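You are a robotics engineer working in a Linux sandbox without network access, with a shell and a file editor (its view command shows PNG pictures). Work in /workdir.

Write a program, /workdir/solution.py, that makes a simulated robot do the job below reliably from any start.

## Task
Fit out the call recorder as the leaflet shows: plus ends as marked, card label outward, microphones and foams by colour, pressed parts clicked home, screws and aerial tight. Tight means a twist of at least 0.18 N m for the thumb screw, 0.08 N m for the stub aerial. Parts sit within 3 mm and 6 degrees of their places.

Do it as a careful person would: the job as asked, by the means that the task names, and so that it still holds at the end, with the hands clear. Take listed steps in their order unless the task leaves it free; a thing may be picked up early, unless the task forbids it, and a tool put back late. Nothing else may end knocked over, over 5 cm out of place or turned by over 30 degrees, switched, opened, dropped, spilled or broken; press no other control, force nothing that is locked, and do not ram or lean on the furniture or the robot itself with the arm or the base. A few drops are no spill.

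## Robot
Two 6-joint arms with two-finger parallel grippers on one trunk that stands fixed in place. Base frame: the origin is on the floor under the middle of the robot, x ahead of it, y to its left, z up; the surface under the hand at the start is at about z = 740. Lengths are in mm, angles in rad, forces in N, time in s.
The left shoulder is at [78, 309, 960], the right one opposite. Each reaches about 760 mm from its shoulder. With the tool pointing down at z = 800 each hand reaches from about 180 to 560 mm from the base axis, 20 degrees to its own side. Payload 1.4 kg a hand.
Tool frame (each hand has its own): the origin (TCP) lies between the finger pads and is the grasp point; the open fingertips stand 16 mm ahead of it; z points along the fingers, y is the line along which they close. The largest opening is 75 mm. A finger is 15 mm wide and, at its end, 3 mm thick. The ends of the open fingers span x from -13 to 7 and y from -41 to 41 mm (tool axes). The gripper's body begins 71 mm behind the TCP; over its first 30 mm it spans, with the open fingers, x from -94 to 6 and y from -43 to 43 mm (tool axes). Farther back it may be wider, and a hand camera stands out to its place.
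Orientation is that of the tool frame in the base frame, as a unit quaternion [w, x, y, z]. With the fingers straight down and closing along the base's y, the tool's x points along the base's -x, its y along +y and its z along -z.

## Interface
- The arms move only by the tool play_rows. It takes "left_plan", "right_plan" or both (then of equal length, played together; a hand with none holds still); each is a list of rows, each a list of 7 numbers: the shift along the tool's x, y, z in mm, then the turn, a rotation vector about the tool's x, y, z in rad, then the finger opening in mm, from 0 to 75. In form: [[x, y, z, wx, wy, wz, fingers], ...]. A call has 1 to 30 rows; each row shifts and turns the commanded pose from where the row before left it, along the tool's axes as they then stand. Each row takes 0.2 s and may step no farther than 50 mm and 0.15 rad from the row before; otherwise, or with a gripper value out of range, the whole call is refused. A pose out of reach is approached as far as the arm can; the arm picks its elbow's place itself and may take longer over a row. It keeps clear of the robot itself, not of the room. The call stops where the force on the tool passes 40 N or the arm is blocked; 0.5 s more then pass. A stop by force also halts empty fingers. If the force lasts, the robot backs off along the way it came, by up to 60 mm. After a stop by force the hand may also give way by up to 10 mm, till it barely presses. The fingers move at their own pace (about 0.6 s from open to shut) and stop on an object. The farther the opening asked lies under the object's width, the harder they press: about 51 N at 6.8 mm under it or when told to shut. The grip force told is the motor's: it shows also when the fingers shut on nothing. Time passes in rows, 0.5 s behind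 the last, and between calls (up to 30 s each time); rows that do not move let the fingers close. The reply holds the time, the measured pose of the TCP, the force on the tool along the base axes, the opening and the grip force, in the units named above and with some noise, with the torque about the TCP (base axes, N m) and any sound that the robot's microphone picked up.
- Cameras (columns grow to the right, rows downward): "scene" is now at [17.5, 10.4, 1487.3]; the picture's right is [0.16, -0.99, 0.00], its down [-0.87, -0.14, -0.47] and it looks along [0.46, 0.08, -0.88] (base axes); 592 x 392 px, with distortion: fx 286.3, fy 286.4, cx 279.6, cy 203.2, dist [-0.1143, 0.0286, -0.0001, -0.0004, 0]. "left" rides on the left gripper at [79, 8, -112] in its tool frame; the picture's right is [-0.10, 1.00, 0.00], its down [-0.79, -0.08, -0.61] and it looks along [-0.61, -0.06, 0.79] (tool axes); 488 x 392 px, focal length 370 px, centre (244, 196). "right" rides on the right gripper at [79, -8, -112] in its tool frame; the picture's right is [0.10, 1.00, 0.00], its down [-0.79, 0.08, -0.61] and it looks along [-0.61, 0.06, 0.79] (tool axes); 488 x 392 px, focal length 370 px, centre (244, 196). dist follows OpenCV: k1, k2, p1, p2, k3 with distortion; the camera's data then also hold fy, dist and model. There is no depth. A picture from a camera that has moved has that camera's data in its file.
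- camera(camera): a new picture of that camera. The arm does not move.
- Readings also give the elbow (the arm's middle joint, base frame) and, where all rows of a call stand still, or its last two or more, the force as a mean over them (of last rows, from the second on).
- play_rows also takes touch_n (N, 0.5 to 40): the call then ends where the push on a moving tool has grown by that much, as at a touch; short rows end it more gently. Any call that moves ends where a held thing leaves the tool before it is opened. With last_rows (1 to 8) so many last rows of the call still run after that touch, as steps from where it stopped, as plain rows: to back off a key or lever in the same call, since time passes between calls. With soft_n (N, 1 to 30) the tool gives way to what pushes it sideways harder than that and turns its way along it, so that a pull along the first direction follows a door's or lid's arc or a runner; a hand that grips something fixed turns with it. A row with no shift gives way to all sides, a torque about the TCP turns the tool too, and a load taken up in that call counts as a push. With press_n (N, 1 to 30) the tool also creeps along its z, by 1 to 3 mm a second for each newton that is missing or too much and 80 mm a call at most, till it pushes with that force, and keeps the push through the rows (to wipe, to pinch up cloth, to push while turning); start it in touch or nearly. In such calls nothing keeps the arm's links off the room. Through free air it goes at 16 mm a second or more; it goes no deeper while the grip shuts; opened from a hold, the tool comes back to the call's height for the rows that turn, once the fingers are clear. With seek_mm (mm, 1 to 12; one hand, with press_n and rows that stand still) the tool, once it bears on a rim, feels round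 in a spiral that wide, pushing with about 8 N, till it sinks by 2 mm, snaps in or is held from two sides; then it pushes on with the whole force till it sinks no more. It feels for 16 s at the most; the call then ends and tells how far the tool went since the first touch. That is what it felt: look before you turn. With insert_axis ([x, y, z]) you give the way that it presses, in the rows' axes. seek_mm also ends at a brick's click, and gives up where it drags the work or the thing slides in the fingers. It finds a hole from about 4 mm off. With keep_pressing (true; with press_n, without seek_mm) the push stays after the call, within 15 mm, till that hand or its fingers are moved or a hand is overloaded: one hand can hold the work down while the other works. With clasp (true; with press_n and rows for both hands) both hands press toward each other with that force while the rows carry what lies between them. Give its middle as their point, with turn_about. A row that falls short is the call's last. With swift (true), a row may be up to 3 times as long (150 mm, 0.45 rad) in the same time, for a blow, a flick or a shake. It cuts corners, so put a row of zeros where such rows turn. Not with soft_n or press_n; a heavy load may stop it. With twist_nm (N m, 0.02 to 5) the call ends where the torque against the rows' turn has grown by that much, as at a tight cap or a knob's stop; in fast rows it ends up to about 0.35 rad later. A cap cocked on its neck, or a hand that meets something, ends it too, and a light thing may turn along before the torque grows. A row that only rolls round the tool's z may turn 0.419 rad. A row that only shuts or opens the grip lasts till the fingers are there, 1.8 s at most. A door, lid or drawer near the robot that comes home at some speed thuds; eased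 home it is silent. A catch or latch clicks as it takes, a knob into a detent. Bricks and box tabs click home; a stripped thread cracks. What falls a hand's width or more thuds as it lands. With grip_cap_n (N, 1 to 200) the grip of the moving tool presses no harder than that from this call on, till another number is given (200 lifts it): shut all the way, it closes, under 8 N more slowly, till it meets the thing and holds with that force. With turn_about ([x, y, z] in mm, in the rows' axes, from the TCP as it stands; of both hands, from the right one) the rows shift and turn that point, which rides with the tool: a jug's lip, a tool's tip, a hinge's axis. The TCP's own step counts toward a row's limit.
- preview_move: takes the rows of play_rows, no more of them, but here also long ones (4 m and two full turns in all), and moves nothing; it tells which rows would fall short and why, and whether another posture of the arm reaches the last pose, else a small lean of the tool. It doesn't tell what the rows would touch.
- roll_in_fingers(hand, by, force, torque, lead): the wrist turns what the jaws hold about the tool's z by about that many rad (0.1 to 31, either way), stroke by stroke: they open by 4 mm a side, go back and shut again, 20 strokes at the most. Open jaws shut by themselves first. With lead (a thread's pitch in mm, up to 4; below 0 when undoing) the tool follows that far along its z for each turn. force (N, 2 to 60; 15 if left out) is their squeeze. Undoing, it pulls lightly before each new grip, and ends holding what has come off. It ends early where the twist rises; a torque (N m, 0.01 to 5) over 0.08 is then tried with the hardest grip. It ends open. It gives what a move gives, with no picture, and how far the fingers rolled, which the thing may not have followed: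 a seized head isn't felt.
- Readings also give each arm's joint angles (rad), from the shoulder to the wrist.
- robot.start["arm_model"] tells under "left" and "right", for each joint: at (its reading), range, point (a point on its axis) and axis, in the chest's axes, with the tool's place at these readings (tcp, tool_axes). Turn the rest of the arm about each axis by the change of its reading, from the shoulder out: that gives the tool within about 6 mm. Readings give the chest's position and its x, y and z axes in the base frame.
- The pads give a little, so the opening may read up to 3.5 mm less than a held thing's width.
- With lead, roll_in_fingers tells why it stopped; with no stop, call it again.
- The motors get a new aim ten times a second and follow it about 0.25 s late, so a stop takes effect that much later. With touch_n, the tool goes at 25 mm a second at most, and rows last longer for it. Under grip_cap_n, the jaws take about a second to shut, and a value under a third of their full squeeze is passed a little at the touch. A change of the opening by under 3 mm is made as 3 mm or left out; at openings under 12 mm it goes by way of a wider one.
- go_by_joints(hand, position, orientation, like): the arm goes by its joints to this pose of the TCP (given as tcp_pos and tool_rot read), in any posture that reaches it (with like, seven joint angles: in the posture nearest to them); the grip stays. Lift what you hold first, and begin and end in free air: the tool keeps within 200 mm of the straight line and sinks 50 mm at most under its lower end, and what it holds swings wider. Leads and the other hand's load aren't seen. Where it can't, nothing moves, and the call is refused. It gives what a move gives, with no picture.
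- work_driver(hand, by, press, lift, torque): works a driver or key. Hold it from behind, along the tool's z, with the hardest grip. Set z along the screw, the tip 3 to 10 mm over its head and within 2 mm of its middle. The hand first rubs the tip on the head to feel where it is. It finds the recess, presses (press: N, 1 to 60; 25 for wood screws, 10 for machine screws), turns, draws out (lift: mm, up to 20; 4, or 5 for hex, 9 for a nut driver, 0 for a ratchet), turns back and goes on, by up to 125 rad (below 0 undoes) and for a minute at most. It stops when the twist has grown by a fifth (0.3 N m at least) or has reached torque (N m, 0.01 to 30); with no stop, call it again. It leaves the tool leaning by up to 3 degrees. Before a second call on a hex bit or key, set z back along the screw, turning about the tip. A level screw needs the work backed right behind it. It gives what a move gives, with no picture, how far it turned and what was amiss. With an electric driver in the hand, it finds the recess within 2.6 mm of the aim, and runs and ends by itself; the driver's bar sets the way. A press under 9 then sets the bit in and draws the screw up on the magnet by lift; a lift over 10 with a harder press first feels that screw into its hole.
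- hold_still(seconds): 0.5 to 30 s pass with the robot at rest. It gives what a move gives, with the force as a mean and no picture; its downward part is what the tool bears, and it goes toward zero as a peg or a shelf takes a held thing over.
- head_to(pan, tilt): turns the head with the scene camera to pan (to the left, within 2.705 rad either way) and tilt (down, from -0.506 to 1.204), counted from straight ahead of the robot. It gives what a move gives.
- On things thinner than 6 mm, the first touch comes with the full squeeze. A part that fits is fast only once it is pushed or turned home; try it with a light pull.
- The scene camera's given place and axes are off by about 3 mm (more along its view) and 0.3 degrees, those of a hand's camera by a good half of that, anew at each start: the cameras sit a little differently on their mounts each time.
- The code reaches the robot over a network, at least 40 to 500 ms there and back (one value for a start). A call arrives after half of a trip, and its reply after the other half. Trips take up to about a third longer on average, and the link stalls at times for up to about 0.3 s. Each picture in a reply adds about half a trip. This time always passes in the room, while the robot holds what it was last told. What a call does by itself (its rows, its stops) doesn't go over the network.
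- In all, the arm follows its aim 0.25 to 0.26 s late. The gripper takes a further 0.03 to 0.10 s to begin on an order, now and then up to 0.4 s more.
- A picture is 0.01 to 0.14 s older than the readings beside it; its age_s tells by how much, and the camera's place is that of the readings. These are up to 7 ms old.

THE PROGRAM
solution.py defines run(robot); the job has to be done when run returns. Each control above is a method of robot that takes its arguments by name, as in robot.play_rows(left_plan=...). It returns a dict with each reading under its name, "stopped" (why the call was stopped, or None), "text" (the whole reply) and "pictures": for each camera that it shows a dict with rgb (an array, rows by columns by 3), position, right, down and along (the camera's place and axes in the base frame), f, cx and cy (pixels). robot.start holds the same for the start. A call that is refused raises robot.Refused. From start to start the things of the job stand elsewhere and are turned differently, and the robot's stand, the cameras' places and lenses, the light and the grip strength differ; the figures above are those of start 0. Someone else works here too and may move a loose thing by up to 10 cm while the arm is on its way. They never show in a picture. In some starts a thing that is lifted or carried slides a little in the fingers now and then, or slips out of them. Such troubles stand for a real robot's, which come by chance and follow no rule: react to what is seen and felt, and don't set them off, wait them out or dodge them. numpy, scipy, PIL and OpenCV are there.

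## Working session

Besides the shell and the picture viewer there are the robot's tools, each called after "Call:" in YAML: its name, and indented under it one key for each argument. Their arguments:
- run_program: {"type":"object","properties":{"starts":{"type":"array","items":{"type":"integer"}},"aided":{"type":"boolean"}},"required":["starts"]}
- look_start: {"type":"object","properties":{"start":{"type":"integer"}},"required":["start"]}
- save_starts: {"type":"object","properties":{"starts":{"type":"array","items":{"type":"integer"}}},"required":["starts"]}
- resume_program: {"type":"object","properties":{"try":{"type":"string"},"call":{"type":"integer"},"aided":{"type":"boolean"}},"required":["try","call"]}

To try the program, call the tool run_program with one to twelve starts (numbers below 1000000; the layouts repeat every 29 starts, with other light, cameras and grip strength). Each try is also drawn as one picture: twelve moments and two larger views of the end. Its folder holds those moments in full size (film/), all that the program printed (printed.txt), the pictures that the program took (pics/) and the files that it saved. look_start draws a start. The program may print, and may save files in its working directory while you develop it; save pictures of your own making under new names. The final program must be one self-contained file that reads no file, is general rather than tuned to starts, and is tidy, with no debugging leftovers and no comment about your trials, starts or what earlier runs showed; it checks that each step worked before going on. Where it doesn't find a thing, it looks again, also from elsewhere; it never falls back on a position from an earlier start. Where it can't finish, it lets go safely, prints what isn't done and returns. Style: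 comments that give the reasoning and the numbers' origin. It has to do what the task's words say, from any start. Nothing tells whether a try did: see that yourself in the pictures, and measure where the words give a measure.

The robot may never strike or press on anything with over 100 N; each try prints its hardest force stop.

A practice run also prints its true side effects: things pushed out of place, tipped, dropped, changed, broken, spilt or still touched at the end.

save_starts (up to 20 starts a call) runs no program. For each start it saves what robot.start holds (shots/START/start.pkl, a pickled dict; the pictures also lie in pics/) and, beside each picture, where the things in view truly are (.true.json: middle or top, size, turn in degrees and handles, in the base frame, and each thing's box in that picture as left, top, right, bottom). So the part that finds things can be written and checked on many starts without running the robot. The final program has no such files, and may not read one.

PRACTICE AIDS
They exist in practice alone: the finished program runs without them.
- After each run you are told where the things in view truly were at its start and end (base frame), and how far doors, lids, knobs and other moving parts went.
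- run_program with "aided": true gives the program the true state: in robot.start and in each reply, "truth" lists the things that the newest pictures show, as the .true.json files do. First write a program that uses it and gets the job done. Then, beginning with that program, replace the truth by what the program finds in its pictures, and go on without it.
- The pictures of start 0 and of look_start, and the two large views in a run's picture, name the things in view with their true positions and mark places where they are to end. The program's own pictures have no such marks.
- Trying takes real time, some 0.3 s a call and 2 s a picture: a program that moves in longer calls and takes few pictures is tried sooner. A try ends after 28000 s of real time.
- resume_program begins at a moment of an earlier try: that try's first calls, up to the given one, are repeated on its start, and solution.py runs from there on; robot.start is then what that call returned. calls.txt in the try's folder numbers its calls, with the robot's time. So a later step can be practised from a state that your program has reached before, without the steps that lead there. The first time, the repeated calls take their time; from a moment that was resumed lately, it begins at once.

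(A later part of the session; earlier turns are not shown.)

```bash
cd /workdir && ls dev runs | head -80 && wc dev/p*.py && cat dev/p8_job.py
```

```text
dev:
__pycache__
an.py
an2.py
ba.py
base0.py
build.py
drv1.py
drv_full.py
drv_part.py
drv_x.py
dry.py
dv.py
ed.py
gm.py
gm2.py
head.txt
hx.py
mc.py
meas.py
old_p3.py
old_p4.py
ov.py
p1_math.py
p2_models.py
p3_vision.py
p4_arm.py
p5_world.py
p6_plan.py
p7_hands.py
p8_job.py
rv.py
sheet.py
tw.py

runs:
002_start1
004_start4
005_start4
006_start4
007_start15
007_start23
008_start16
009_start29
009_start32
009_start34
009_start36
009_start38
009_start41
009_start43
009_start46
009_start49
009_start52
009_start54
009_start56
010_start32
011_start34
011_start41
012_start36
012_start46
013_start30
013_start43
013_start45
013_start55
014_start30
014_start43
014_start45
014_start55
015_start43
016_start43
017_start30
017_start43
017_start45
017_start55
018_start30
018_start43
018_start45
018_start55
019_start30
019_start43
   168    803   5921 dev/p1_math.py
   194   1621  10528 dev/p2_models.py
   360   2396  18356 dev/p3_vision.py
   440   2878  21294 dev/p4_arm.py
   388   2833  23211 dev/p5_world.py
   240   1932  13766 dev/p6_plan.py
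   369   2235  19262 dev/p7_hands.py
   608   4407  35501 dev/p8_job.py
  2767  19105 147839 total
from p7_hands import *

# --------------------------------------------------------------------- job

class Place:
    """Where a part goes on its host. It first meets the host `entry` mm over that place,
    finds its way in from `capture` mm aside (along the host's x and y), and then rests `loose`
    mm over it till it is pushed (with `push` N at most) or turned (to `torque` N m)."""

    def __init__(self, name, parts, host, local, entry, capture, loose, push=0.0, clicks=False, torque=0.0):
        self.name, self.parts, self.host, self.local = name, parts, host, local
        self.entry, self.capture, self.loose = entry, capture * np.ones(2), loose
        self.push, self.clicks, self.torque = push, clicks, torque
        self.kind, self.part = parts[0].kind, None      # part: the one that is fitted here
        self.lead = self.kind.middle if self.kind is CELL else np.zeros(3)      # the point that is aimed
        self.searches = 0       # how often its part has been searched for in vain
        self.balks = 0          # how often no hand has had room at its part
        self.misses = 0         # how often the held part has not gone in
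        self.pushes = 0         # how often it has had the full push
        self.turned = 0.0       # how far it has been screwed in, in rad
        self.felt = False       # whether it has clicked, or stopped the turning hand

    @property
    def pose(self):
        return self.host.pose @ self.local

    def goals(self):
        """Both ends of the drier are alike."""
        flips = (0, np.pi) if self.kind is DRIER else (0,)
        return [self.pose @ about(self.kind.middle, np.r_[0, 0, 0, a, 0, 0]) for a in flips]

    def miss(self, part):
        """How far a part is from here sideways and upward, and by what angle."""
        way = part.centre - apply(self.pose, self.kind.middle)
        if self.kind.turns:
            return norm(way[:2]), way[2], norm(gap(self.pose, part.pose)[3:])
        return norm(way[:2]), way[2], min(np.arccos(np.clip(goal[:3, 2] @ part.pose[:3, 2], -1, 1)) for goal in self.goals())

    def holds(self, part):
        """Whether a part rests in the mouth of this place."""
        aside, high, angle = self.miss(part)
        if self.kind.big:
            return aside < 4 and high < self.loose + 2 and angle < 0.04
        return aside < 6 + 10 * angle and -6 < high < self.loose + 5 and angle < 0.25


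class Aim:
    """A held part on its way to a place, and how it is to be turned there."""

    def __init__(self, stance, part, place):
        self.arm, self.part, self.place = stance.arm, part, place
        self.spin = inv(place.pose) @ stance.tool @ part.local
        self.lead = apply(inv(self.spin), place.lead)       # the aimed point, on the part

    @property
    def tip(self):
        """The aimed point, on the tool."""
        return apply(self.part.local, self.lead)

    @property
    def over(self):
        """Where that point is, counted from where it is to end."""
        return apply(self.part.pose, self.lead) - apply(self.place.pose @ self.spin, self.lead)

    def tool(self, height, aside=(0, 0)):
        return shift(*aside, height) @ self.place.pose @ self.spin @ inv(self.part.local)

    def trim(self, height, aside, within, **options):
        """Sets the part at this height, to `within` mm sideways."""
        kind = self.part.kind
        yaw = 0.005 if kind.big else 0.02 if kind.turns or kind is CELL else 0.2
        self.arm.trim(self.tip, self.tool(height, aside), (within, 1.8, 0.012 if kind.big else 0.03, yaw), **options)

    def poise(self, height, aside):
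        """Sets the part so that a dip will bring it to the mouth at `aside`. Returns where it will truly come."""
        drift, entry = self.arm.arc(self.tip)[0][:2], self.place.entry
        self.trim(height, aside - drift * (height - entry), max(0.35 * self.place.capture.min(), 0.4), drift=drift)
        return self.over[:2] + drift * (self.over[2] - entry)

    def dip(self, height):
        self.arm.dip(self.tip, self.over[2] - height)

    def probe(self, height):
        """Whether the part gets down to this height. It goes in dips that press with some 5 N where they meet a rim."""
        lead, stalls = 5 / (STIFF[1] * self.arm.arc(self.tip)[1] ** 2), 0
        while self.over[2] > height and stalls < 2:
            before = self.over[2]
            self.dip(max(min(before, max(self.place.entry, before - 4.5)) - lead, height - 4.5))
            stalls += before - self.over[2] < 1.5
        return self.over[2] < height


class Job(Hands):
    """Fits out the recorder."""

    def __init__(self, robot):
        super().__init__(robot)
        w = self.world
        # In the leaflet's order. A push fit takes 25 N at most.
        self.places = [Place("cell", w.cells, w.case, shift(*xy, 22) @ turn(HALF * Y) @ shift(-CELL.middle), 18, 2, 8, 32, True)
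                       for xy in CRADLES]
        self.places += [Place("card", [w.card], w.case, shift(*SLOT, FLOOR), 11, (4, 0.8), 5, 32, True),
                        Place("drier", [w.drier], w.case, shift(*RING, FLOOR), 9, 1.2, 0, 8),
                        Place("lid", [w.lid], w.case, shift(0, BOSSES[0][1], RIM - 6), 6, 1.2, 0, 12)]
        self.places += [Place("thumb screw", w.screws, w.lid, shift(x, 0, 0), 23, 1.6, 5.7, torque=0.18) for x, _ in BOSSES]
        self.places += [Place("aerial", [w.aerial], w.case, shift(*STUD, DECK), 9, 1.4, 3, torque=0.08)]
        self.places += [Place(c + " microphone", [w.microphones[c]], w.case, shift(*xy, DECK - 12), 12, 1.8, 2, 32, True)
                        for c, xy in SOCKETS.items()]
        for colour, foam in w.foams.items():
            foam.perch = Place(colour + " foam", [foam], w.case, shift(*SOCKETS[colour], 69), 24, 2.2, 1.5, 32, True)
            self.places.append(foam.perch)

    # ---------------------------------------------------------- planning
    def puts(self, part, goals, keys):
        """Of the (arm, grip) in `keys`, those that can put a part at a goal, with their costs."""
        obstacles, out = self.planner.obstacles([part]), {}
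        for arm, grip in keys:
            costs = [s.cost for goal in goals for s in self.planner.stances(arm, part, goal, grip, obstacles, placing=True)]
            if costs:
                out[arm, grip] = min(costs)
        return out

    def direct(self, part, place, takes, choosy=True):
        """(cost, stance) of the best way to take a part and fit it in one go, or None.
        A screw's head is too short to be swivelled into line by the pads."""
        keys = [key for key, s in takes.items() if not choosy or (s.grip.fits and not (s.swivel and part.kind is SCREW))]
        puts = self.puts(part, place.goals(), keys)
        return min(((takes[key].cost + cost, takes[key]) for key, cost in puts.items()), key=lambda t: t[0], default=None)

    def stops(self, part, tilts, avoid=()):
        """Poses on the table, at these tilts, where a part may be laid down for a while; best first, with their costs."""
        world, kind = self.world, part.kind
        obstacles, reach = self.planner.obstacles([part], extra=avoid), min(kind.size, 60)
        step, yaws = (20, 12) if kind.big else (40, 8)
        spots = np.mgrid[280:580:step, -480:481:step, TABLE:TABLE + 1].reshape(3, -1).T
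        room = obstacles.distances(np.c_[spots + 12 * Z, np.full(len(spots), reach)], far=60, table=False)
        room = np.minimum(room, world.inside(spots) - reach - 40)       # round things may roll
        far = np.max([np.linalg.norm((spots - arm.foot[:3, 3])[:, :2], axis=1) for arm in world.arms], 0)
        cost = np.maximum(far - 480, 0) / 60 + 30 / np.maximum(room, 1)
        for k, tilt in itertools.product([k for k in np.argsort(cost) if room[k] > 12], tilts):
            lying = turn(tilt * Y) @ shift(-kind.middle)
            lying[2, 3] -= apply(lying, kind.mesh.points)[:, 2].min()
            for yaw in np.arange(yaws) * 2 * np.pi / yaws if tilt or kind.turns else [0]:
                pose = shift(spots[k]) @ turn(yaw * Z) @ lying
                balls = moved(pose, kind.balls)
                if not kind.big or min(obstacles.clearance(balls, table=False), world.inside(balls).min() - 15) > 12:
                    yield cost[k], pose

    def detour(self, part, takes, place=None, avoid=()):
        """(cost, stance, pose) of the best way to lay a part down elsewhere, or None.
        It costs 100 more if the part can't be taken from there straight to its place."""
        planner, obstacles = self.planner, self.planner.obstacles([part])
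        ends = self.puts(part, place.goals(), [(a, g) for a in self.world.arms for g in GRIPS[part.kind] if g.fits]) if place else {}
        starts, finals, options = sorted(takes, key=lambda key: takes[key].cost), sorted(ends, key=ends.get), []
        tilts = {part.kind.tilts[0], min(part.kind.tilts, key=lambda tilt: abs(np.cos(tilt) - part.pose[2, 2]))}
        for cost, pose in itertools.islice(self.stops(part, tilts, avoid), 1000 if part.kind.big else 300):
            puts = ((takes[a, g], s) for a, g in starts[:20] for s in planner.stances(a, part, pose, g, obstacles, placing=True))
            for take, put in itertools.islice(puts, 1):
                onward = (s.cost + ends[a, g] for a, g in finals for s in planner.stances(a, part, pose, g, obstacles)[:1])
                options.append((cost + take.cost + put.cost + min(itertools.islice(onward, 4), default=100 * bool(place)), take, pose))
            if sum(o[0] < 100 for o in options) > (40 if part.kind.big else 12) or len(options) > (400 if part.kind.big else 80):
                break
        return min((o for o in options if norm(gap(part.pose, o[2]) * (1, 1, 1, 80, 80, 0)) > 30 or o[0] < 100),
                   key=lambda o: o[0], default=None)

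    def relay(self, part, detour):
        """Carries out a detour; with none, drags the part."""
        if detour is None:
            return self.drag(part)
        _, stance, pose = detour
        log("relay", part.name, stance.arm.name, round(_, 1), pose[:3, 3], pose[:3, 2])
        self.lift(part, stance)
        self.set_down(stance.arm, pose)

    def put_aside(self, arm):
        """Lays down whatever a hand holds: as it rests, or else aslant, so that it tips over the last bit.
        If the fingertips stand out beyond it, it is let go a little higher."""
        body = self.world.held(arm)
        tilts = body.kind.tilts + ([-0.15, 0.15] if body.kind.big else [1.2, 1.9, 0.8, 2.3, 0.4, 2.7])
        for height, tilt in itertools.product((0, 8, 20), tilts):
            for _, pose in itertools.islice(self.stops(body, [tilt]), 300):
                if self.placing(arm, [shift(height * Z) @ pose]):
                    return self.set_down(arm, shift(height * Z) @ pose)
        raise Trouble(f"there is nowhere to put the {body.name}")

    def unblock(self, part):
        """Lays another loose part elsewhere, if only that is in the hand's way. Returns whether it has."""
        for other in self.world.known([part, self.world.card]):
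            if not (other.kind.big or other.fitted) and norm(other.centre - part.centre) < 200 and self.planner.takes(part, [other]):
                detour = self.detour(other, self.planner.takes(other), avoid=[drum(200, (TABLE, TABLE + 60), part.centre[:2])])
                if detour:
                    self.relay(other, detour)
                    return True
        return False

    def fetch(self, parts, place):
        """Takes one of these parts in a grip that will fit it, or brings one nearer to that."""
        takes = {p: self.planner.takes(p) for p in parts}
        if not any(takes.values()):
            if self.unblock(parts[0]):
                return
            place.balks += 1        # by turns, it is tried with less room and dragged
            takes = {p: self.planner.takes(p, strict=not place.balks % 2) for p in parts}
        plans = [(*plan, p) for p in parts for plan in [self.direct(p, place, takes[p])] if plan]
        if not plans:
            part = max(parts, key=lambda p: len(takes[p]))
            if part is self.world.card:
                return self.place_case()
            detour = self.detour(part, takes[part], place)
            makeshift = (detour is None or detour[0] > 100) and self.direct(part, place, takes[part], choosy=False)
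            if not makeshift:
                return self.relay(part, detour)
            plans = [(*makeshift, part)]
        cost, stance, part = min(plans, key=lambda plan: plan[0])
        log("=====", place.name, part.name, stance.arm.name, round(cost, 1), stance.tool[:3, 2], truth_line(part))
        place.misses, place.pushes, place.turned, place.felt = 0, 0, 0.0, False
        self.lift(part, stance)

    # ------------------------------------------------------------ the case
    def awkwardness(self, pose):
        """What speaks against working on the case at this pose: each place has to be
        in reach of an upright hand, best of the one on whose side its part lies."""
        world, cost = self.world, 0.0
        feet = np.array([arm.foot[:2, 3] for arm in world.arms])
        for place in self.places:
            if place.part is None:
                local = place.local if place.host is world.case else self.places[6].local @ place.local
                far = np.linalg.norm(apply(pose @ local, place.lead)[:2] - feet, axis=1)
                near = np.linalg.norm(np.mean([p.centre[:2] for p in place.parts], 0) - feet, axis=1).argmin()
                limit = 470 if place.torque else 490
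                cost += max(far.min() - limit, 0) / 3 + np.clip(far[near] - limit, 0, 60) / 150
        return cost

    def card_cost(self, pose, takes):
        """The card can't be laid down, so with the case at this pose one of its `takes` has to fit it."""
< truncated lines 326-430 >
...=1) < 1] *= 0.15
            rest = aim.over[2]
            if part is not world.lid:
                height = np.clip(rest + 4, height, place.entry + 9)
            aim.dip(height)
        place.misses += 2 * part.kind.soft      # it has slid as far as the fingers allow
        raise Trouble(f"the {part.name} did not find its way in")

    def thread(self, aim):
        """Starts the card in its slot, which is only 0.6 mm longer and 1 mm wider than it. It goes in aslant, its low
        corner 4 mm short of one end; then it is drawn to that end, sunk, and set upright. Returns where the slot is."""
        arm, card, place = aim.arm, aim.part, aim.place
        lean, side = abs(aim.spin[0, 2]), np.sign(aim.spin[0, 2])
        way, aim.lead = side * place.pose[:3, 0], 12 * side * X
        aim.spin = shift(8 * side * X) @ aim.spin @ shift(-aim.lead)
        # A touch on the slot's wall tells how far the card stands out of the fingers.
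        aim.poise(place.entry + 8, 3.4 * place.pose[:2, 1])
        aim.probe(place.entry - 7)
        log("touch", aim.over @ place.pose[:3, :3], arm.reply[arm.name + "_force"])
        if abs(aim.over[2] - place.entry) < 6:
            card.local = inv(arm.pose) @ shift(0, 0, place.entry - aim.over[2]) @ card.pose
        aim.dip(place.entry + 4.5)
        self.feel(aim, 8.5 * lean)
        arm.load_at = aim.tip
        for pull in (2, 2.6, 3.2):      # more would turn it in the fingers
            arm.load = pull * way
            arm.unload()
            log("pulled", aim.over @ place.pose[:3, :3], arm.reply[arm.name + "_force"])
            if aim.probe(place.entry - 5):
                break
            log("drawn", aim.over @ place.pose[:3, :3], arm.reply[arm.name + "_force"])
        aim.spin, arm.load = np.eye(4), way - 3 * Z
        self.glide(arm, aim.tool(aim.over[2], aim.over[:2]), 2, 1)
        aim.lead, arm.load = place.lead, 0.5 * way
        log("upright", aim.over @ place.pose[:3, :3], arm.reply[arm.name + "_force"])
        return aim.over[:2]

    def study(self, place):
        """The hand that holds the card sees it on edge, which doesn't show how it leans in its own plane.
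        So a free hand looks at its face: in the other one, or in the slot, where it may be wedged on a corner."""
        world, card, wedges = self.world, self.world.card, []
        holder = card.parent if card.parent in world.arms else None
        if holder:
            self.travel(holder, holder.solve(shift(380, 220 * holder.side, 900) @ DOWN))
        else:
            for lean in both(0.3, 0.55, 0.8, 1.05, 1.3):
                side, sin, cos = np.sign(lean), abs(np.sin(lean)), np.cos(lean)
                corner = shift(side * (12 - 24 * sin ** 2), 0, 12 - 24 * sin * cos)
                wedges.append(place.pose @ corner @ turn(lean * Y) @ shift(-12 * side * X))
        view = self.face(card.centre, [a for a in world.arms if a is not holder], 300 if holder else 240, card.pose[:3, 1])
        if view:
            world.sight(view, world.case)
            world.belief.loosen(card.slot, (2, 0, 3, 0, 0.15, 0))
            card.sure = bool(world.sight(view, card, 0.5, guesses=wedges) or holder)
            log("study", card.sure, gap(place.pose if not holder else holder.pose @ inv(self.grips[holder].pose), card.pose), card.pose[:3, 2], errs(world, [card, world.case]), truth_line(card), view)

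    def seat(self, arm, place):
        """Lowers the held part into the mouth of its place. Returns the stance."""
        part = self.world.held(arm)
        # At 0.14 rad, the card's low corner sinks 3 mm before the other one meets the rim.
        choices = [[place.pose @ turn(a * Y) for a in both(lean)] for lean in (0.14, 0.09)] if part.kind is CARD else [place.goals()]
        stance = next(filter(None, (self.placing(arm, goals) for goals in choices)), None)
        place.misses += 1
        if stance is None:
            place.misses += 3
            raise Trouble(f"the {part.name} lies badly in the hand")
        aim = Aim(stance, part, place)
        self.line_up(aim)
        aside = self.thread(aim) if part.kind is CARD else self.feel(aim, min(4.5, (place.entry - place.loose) / 2))
        self.glide(arm, aim.tool(place.loose - 4, aside), 3)
        log("glided", aim.over, arm.reply[arm.name + "_force"])
        if aim.over[2] > place.loose + 2.5 and "snap" not in arm.heard:
            self.press(arm, aim.tip, 6)
        if (aim.over[2] > place.loose + 3.5 or norm(aim.over[:2]) > 9) and "snap" not in arm.heard:
            raise Trouble(f"the {part.name} did not go down into its place")
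        return stance

    def press(self, arm, tip, most):
        """Pushes straight down at `tip`, harder and harder, till there is a click."""
        start, arm.load = arm.pose, np.zeros(3)
        for force in np.linspace(0, most, 1 + int(np.ceil(most / 6)))[1:]:
            q = arm.solve(shift(0, 0, (arm.pose - start)[2, 3]) @ start, 0.02)
            q = arm.q.copy() if q is None else q
            arm.bear(tip, q, force + np.array([-4, -2, -1, 0, 0]))
            log("bear", force, (arm.pose - start)[:3, 3], arm.reply[arm.name + "_force"], arm.reply["stopped"], self.peek(arm))
            if arm.reply["stopped"] or "snap" in arm.heard:
                break
        arm.bear(tip, arm.q.copy(), force * np.array([0.6, 0.3, 0, 0]))

    def peek(self, arm):  # DEV
        pass  # DEV

    def press_home(self, arm, place, tip=None):
        self.press(arm, apply(self.world.held(arm).local, place.lead) if tip is None else tip, place.push)
        place.pushes += 1
        place.felt |= "snap" in arm.heard

    def tamp(self, part, place):
        """Pushes a foam down with the fingertips on its top; in a grip it would pinch the microphone."""
        grip, obstacles = Grip(shift(0, 0, part.kind.length) @ DOWN @ shift(-FINGERTIP), 0), self.planner.obstacles([part])
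        stance = min((s for arm in self.world.arms for s in self.planner.stances(arm, part, part.pose, grip, obstacles)),
                     key=lambda s: s.cost, default=None)
        if stance is None:
            raise Trouble(f"the hand can't stand over the {part.name}")
        self.hover(stance, part)
        stance = self.follow_up(part, stance)
        arm, arm.grip, arm.heard = stance.arm, 8, ""
        self.glide(arm, stance.raised(7), 6)
        arm.trim(FINGERTIP, stance.raised(7), (1.2, 3, 0.03, 0.2), 5)
        self.glide(arm, stance.tool, 4, 0)
        self.press_home(arm, place, FINGERTIP)
        part.put(place.pose, (1, 1, 3, 0.03, 0.03, 0), place.host)
        self.draw_back(arm, part)

    def sweep(self, arm, part, pose, grip):
        """The longest run of stances, 15 degrees apart, through which a hand can turn clockwise."""
        stances = sorted(self.planner.stances(arm, part, pose, grip, self.planner.obstacles([part])),
                         key=lambda s: -arm.solve(s.tool)[5])
        breaks = [k + 1 for k, (a, b) in enumerate(zip(stances, stances[1:])) if norm(gap(a.tool, b.tool)[3:]) > 0.3]
        return max(np.split(np.array(stances, object), breaks), key=len)

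    def tighten(self, part, place):
        """Turns a screw or the aerial, stroke by stroke, till it is tight. Both have a pitch of 1 mm."""
        def due():
            return shift(0, 0, max(place.loose - place.turned / (2 * np.pi), 0)) @ place.pose

        part.put(due(), (0.7, 0.7, 1.5, 0.02, 0.02, 0), place.host)
        run = max((self.sweep(arm, part, part.pose, grip) for arm in self.world.arms
                   for grip in GRIPS[part.kind] if grip.pose[2, 2] < -0.99), key=len)
        if len(run) < 4:
            raise Trouble(f"there is no room to turn the {part.name}")
        arm, grip, opening = run[0].arm, run[0].grip, min(s.opening for s in run)
        first, axis = inv(part.pose) @ run[0].tool, inv(grip.pose)[:3, 3]
        self.approach(part, run[0])
        if not place.holds(part):
            raise Trouble(f"the {part.name} is not in its thread")
        # A stroke has to fit into one call. The pads slip at some 0.013 N m for each newton
        # of grip; they are set to slip at about twice the twist asked, which spares the thread.
        span, squeeze, stiff = min((len(run) - 1) * np.pi / 12, 3.9), 10 + 90 * place.torque, 0
        log("strokes of", span, arm.name, opening, truth_line(part))
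        for stroke in range(int(2 * np.pi * (place.loose + 2) / span) + 8):
            path = [arm.solve(due() @ first @ about(axis, np.r_[0, 0, 0, 0, 0, a]), 0.02) for a in np.arange(0, span, 0.132)]
            path = [q for q in path if q is not None][:9 if stiff else None]       # slipping pads creep off the head
            self.go(arm, [q for q in path[::-1] if q[5] > arm.q[5]] or path[:1], 1)
            arm.trim(GRASP, arm.frames(path[0])[-1], (1.2, 2, 0.03, 0.1), 4)
            self.shut(part, run[0], squeeze)
            arm.load, arm.load_at = -3 * Z, GRASP       # a light push starts the thread
            arm.follow(path, 0)
            stop, twist = arm.reply["stopped"] or "", abs(arm.reply[arm.name + "_torque"][2])
            place.turned += abs(path[0][5] - arm.q[5])
            astray = norm((apply(arm.pose, axis) - place.pose[:3, 3])[:2])
            log(" stroke", stroke, round(twist, 2), round(place.turned, 1), gap(arm.frames(path[-1])[-1], arm.pose), arm.reply[arm.name + "_force"], arm.width, stop)
            self.relax(arm)
            arm.set_grip(opening, grip_cap_n=200)
            if astray > 15 or (stop and "left the tool" not in stop):
                raise Trouble(stop or f"the {part.name} does not turn true")
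            # The joints' friction adds up to 0.08 N m to the reading. So the twist has to be felt
            # twice, and more often if it comes before the thread can have run down.
            if twist > place.torque + 0.08:
                stiff += 1
            elif stop or twist > 0.11:
                squeeze *= 1.15     # the pads slip too soon
            if stiff >= (2 if place.turned > 5 * place.loose else 4):
                place.felt = True
                break
        part.put(due(), (0.7, 0.7, 1.5, 0.02, 0.02, 0), place.host)
        self.draw_back(arm, part)

    def fit(self, arm, place):
        """Sets the held part into its place, and presses it home if the hand stands upright."""
        part, arm.heard = self.world.held(arm), ""
        stance = self.seat(arm, place)
        if place.push and not part.kind.soft and arm.pose[2, 2] < -0.95:
            self.press_home(arm, place)
        place.felt |= "snap" in arm.heard
        self.let_go(arm, stance.opening, place.host)

    def finish(self, part, place):
        """Brings home a part that rests in the mouth of its place."""
        if place.torque:
            return self.tighten(part, place)
        if part.kind.soft:
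            return self.tamp(part, place)
        upright = [s for s in self.planner.takes(part).values() if s.tool[2, 2] < -0.95 and s.grip.fits]
        if not upright:
            raise Trouble(f"the hand can't stand over the {part.name}")
        stance = self.approach(part, min(upright, key=lambda s: s.cost + 30 * s.tool[2, 2]))
        self.take(part, stance)
        self.press_home(stance.arm, place)
        self.let_go(stance.arm, stance.opening, place.host)

    def check(self, part, place):
        """Counts a part as fitted if it has clicked, or is tight and looks so. Where only the pictures can tell, they must have
        shown it within narrower bounds; a part that should have clicked must also have had the full push twice."""
        if part is self.world.card and not place.felt:
            self.study(place)
        aside, high, angle = place.miss(part)
        if place.felt:
            home = place.clicks or (aside < 6 and -6 < high < 3 and angle < 0.2)
        else:
            home = (part.sure and aside < 3 and -4 < high < 2.5 and angle < (0.025 if part.kind.big else 0.11)
                    and not place.torque and place.pushes >= 2 * place.clicks)
        log("check", part.name, home, place.felt, place.pushes, part.sure, np.array([aside, high, angle]), truth_line(part), truth_line(self.world.case))
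        place.felt &= home
        if home:
            part.put(part.pose if part.kind.big else place.pose, np.repeat([0.3, 0.002], 3), place.host)
            part.sure = part.fitted = True
            place.part = part

    def advance(self, place):
        """One step toward having a part fitted at this place. Returns whether it is."""
        world = self.world
        self.locate()
        arm = next((a for a in world.arms if world.held(a)), None)
        parts = [p for p in place.parts if p.known and not p.fitted]
        if not (parts and world.case.known):
            place.searches += 1
            for body in [world.case, *place.parts]:
                body.unseen |= place.searches < 3       # it may have been overlooked
            raise Trouble(f"no {place.name} or no case is to be seen")
        part = world.held(arm) if arm else next((p for p in parts if place.holds(p)), None)
        if arm and (part not in parts or (place.misses > 2 and part is not world.card)):
            self.put_aside(arm)         # a new grip may do better, but a card can't be taken off the table
        elif arm:
            if part is world.card and place.misses:
                self.study(place)
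            self.fit(arm, place)
            self.check(part, place)
        elif part:
            self.finish(part, place)
            self.check(part, place)
        elif self.awkwardness(world.case.pose) < 8 or self.place_case():
            self.fetch(parts, place)
        return place.part is not None

    def persist(self, step, tries):
        """Repeats a step till it tells that it is done."""
        troubled = False
        for _ in range(tries):
            try:
                if troubled:
                    self.recover()
                troubled = False
                if step():
                    return True
            except (Trouble, self.robot.Refused) as trouble:
                print("Trying again:", trouble)
                troubled = True
        return False

    def tidy(self):
        """Empties both hands and takes them out of the way."""
        self.recover()
        for arm in self.world.arms:
            if self.world.held(arm):
                self.put_aside(arm)
            self.park(arm)
        return True

    def work(self):
        self.survey()
        self.persist(lambda: self.locate() or self.place_case(), 12)
        # Each step builds on those before it, so the work ends at one that can't be done.
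        for place in self.places:
            if not self.persist(lambda: self.advance(place), 24):
                break
        self.persist(self.tidy, 4)
        undone = [place.name for place in self.places if place.part is None]
        print("Not fitted: " + ", ".join(undone) if undone else "The recorder is fitted out.")
```

```bash
cd /workdir && sed -n 205,325p dev/p8_job.py
```

```text
        if not plans:
            part = max(parts, key=lambda p: len(takes[p]))
            if part is self.world.card:
                return self.place_case()
            detour = self.detour(part, takes[part], place)
            makeshift = (detour is None or detour[0] > 100) and self.direct(part, place, takes[part], choosy=False)
            if not makeshift:
                return self.relay(part, detour)
            plans = [(*makeshift, part)]
        cost, stance, part = min(plans, key=lambda plan: plan[0])
        log("=====", place.name, part.name, stance.arm.name, round(cost, 1), stance.tool[:3, 2], truth_line(part))
        place.misses, place.pushes, place.turned, place.felt = 0, 0, 0.0, False
        self.lift(part, stance)

    # ------------------------------------------------------------ the case
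    def awkwardness(self, pose):
        """What speaks against working on the case at this pose: each place has to be
        in reach of an upright hand, best of the one on whose side its part lies."""
        world, cost = self.world, 0.0
        feet = np.array([arm.foot[:2, 3] for arm in world.arms])
        for place in self.places:
            if place.part is None:
                local = place.local if place.host is world.case else self.places[6].local @ place.local
                far = np.linalg.norm(apply(pose @ local, place.lead)[:2] - feet, axis=1)
                near = np.linalg.norm(np.mean([p.centre[:2] for p in place.parts], 0) - feet, axis=1).argmin()
                limit = 470 if place.torque else 490
                cost += max(far.min() - limit, 0) / 3 + np.clip(far[near] - limit, 0, 60) / 150
        return cost

    def card_cost(self, pose, takes):
        """The card can't be laid down, so with the case at this pose one of its `takes` has to fit it."""
        goal, trunk = pose @ self.places[4].local, Obstacles(TRUNK)
        return min((0.4 * (take.cost + put.cost) - 2 for (arm, grip), take in takes.items() for put in
                    self.planner.stances(arm, self.world.card, goal, grip, trunk, placing=True)), default=20 * bool(takes))

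    def place_case(self):
        """One step toward having the case within reach. Returns whether it is there."""
        world, planner, case = self.world, self.planner, self.world.case
        small = [b for b in world.known() if not b.kind.big and not b.rides(case) and b.parent is None]
        large = planner.obstacles([case] + small + [b for b in world.known() if b.rides(case)])
        corners = np.array([(x, y, 0) for x in (-115, 115) for y in (-81, 81)])
        rim = np.array([(*(a + (b - a) * t)[:2], 8, 3) for a, b in zip(corners[[0, 1, 3, 2]], corners[[1, 3, 2, 0]])
                        for t in np.arange(0, 1, 0.1)])

        def outlook(pose):
            own = Obstacles([slab((-115, 115), (-81, 81), (0, 60))])
            blocking = [b for b in small if own.clearance(moved(inv(pose) @ b.pose, b.kind.balls), table=False) < 22]
            return self.awkwardness(pose), large.clearance(moved(pose, rim), far=70, table=False), blocking

        options = []
        for x, y, yaw in np.mgrid[310:480:20, -200:201:25, 0:6.28:np.pi / 12].reshape(3, -1).T:
            pose = shift(x, y, TABLE) @ turn(yaw * Z)
            if world.inside(apply(pose, corners)).min() > 25 and self.awkwardness(pose) < 5:
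                cost, room, blocking = outlook(pose)
                if room > 14:
                    options.append((cost + 20 / room + 1.2 * len(blocking) + 1, len(options), pose, blocking))
        cards = planner.takes(world.card) if world.card.known and not world.card.fitted else {}
        staying = self.awkwardness(case.pose) + self.card_cost(case.pose, cards)
        log("case: staying", staying, "best", [round(o[0], 1) for o in sorted(options)[:3]])
        if not options or staying < min(options)[0] + 1:
            return True
        takes, best = planner.takes(case), None
        for cost, _, pose, blocking in sorted(options)[:200]:
            if best and cost > best[0] - 1.5:
                break
            cost += self.card_cost(pose, cards)
            obstacles = planner.obstacles([case] + blocking)
            for (arm, grip), take in sorted(takes.items(), key=lambda t: t[1].cost)[:12]:
                for put in planner.stances(arm, case, pose, grip, obstacles, placing=True)[:1]:
                    total = cost + 0.4 * (take.cost + put.cost)
                    if best is None or total < best[0]:
                        best = total, take, pose, blocking
        if staying < (best[0] - 1.5 if best else 8):
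            return True
        if best is None:
            self.drag(case)
            return False
        _, take, pose, blocking = best
        log("case to", pose[:2, 3], yaw_of(pose), take.arm.name, take.grip.width, take.tool[:3, 2], [b.name for b in blocking])
        if blocking:
            avoid = [(pose @ shift(0, 0, 25), np.array([125, 91, 25]), False)]
            self.relay(blocking[0], self.detour(blocking[0], planner.takes(blocking[0]), avoid=avoid))
        else:
            self.lift(case, take)
            self.set_down(take.arm, pose)
        return False

    # ------------------------------------------------------------- fitting
    def line_up(self, aim):
        """Brings the held part over its place, and looks at both."""
        world, arm, part, place = self.world, aim.arm, aim.part, aim.place
        hosts = [world.case] + [place.host] * (place.host is not world.case)
        # The lid comes down a little away from the deck, whose top is 12 mm over the rim.
        # The card is looked at beside its slot, which looks like its edge.
        clear, away = {LID: (12, 3), CARD: (place.entry + 3, 16)}.get(part.kind, (place.entry, 0))
        shy = -away * world.case.pose[:2, 1]
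        self.park(world.other(arm))
        self.travel(arm, arm.solve(aim.tool(clear + 30, shy), 0.03))
        self.look(arm, *hosts, part)
        if not (self.gripping(arm, part) and world.case.sure):
            raise Trouble(f"the {part.name} or the case is not where it was")
        shy *= part is world.lid
        self.glide(arm, aim.tool(clear + 14, shy), 8, 0)
        self.glide(arm, aim.tool(clear + 6, shy), 3)
        self.look(arm, *hosts, *[part] * (part is not world.card), slid=1.5)
        log("in hand", gap(inv(self.grips[arm].pose), part.local), errs(world, [*hosts, part]))

    def feel(self, aim, depth):
        """Hops till the held part sinks `depth` mm into the mouth of its place. The pictures leave some doubt of
        where that is: each hop goes for the likeliest spot, and one that fails makes those round it unlikely."""
        world, arm, part, place = self.world, aim.arm, aim.part, aim.place
        point, height = apply(part.pose, aim.lead), place.entry + (3 if part is world.lid else 4.5)
        A = (part.motion(point) - place.host.motion(point))[:2]
        doubt, spots = 2 * A @ world.belief.cov @ A.T + np.eye(2), square(41) * 6
        chance = np.exp(-0.5 * (spots @ np.linalg.inv(doubt) * spots).sum(1)) + 0.01
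        mouth = place.host.pose[:2, :2] / place.capture
        near = np.linalg.norm((spots[:, None] - spots) @ mouth, axis=-1) < 1
        rest = np.inf       # the height at which the last hop ended
        for _ in range(2 if part.kind.soft else 12):
            if part is world.lid and rest > place.entry + 2:
                # It is over the deck, or has come to rest on it.
```

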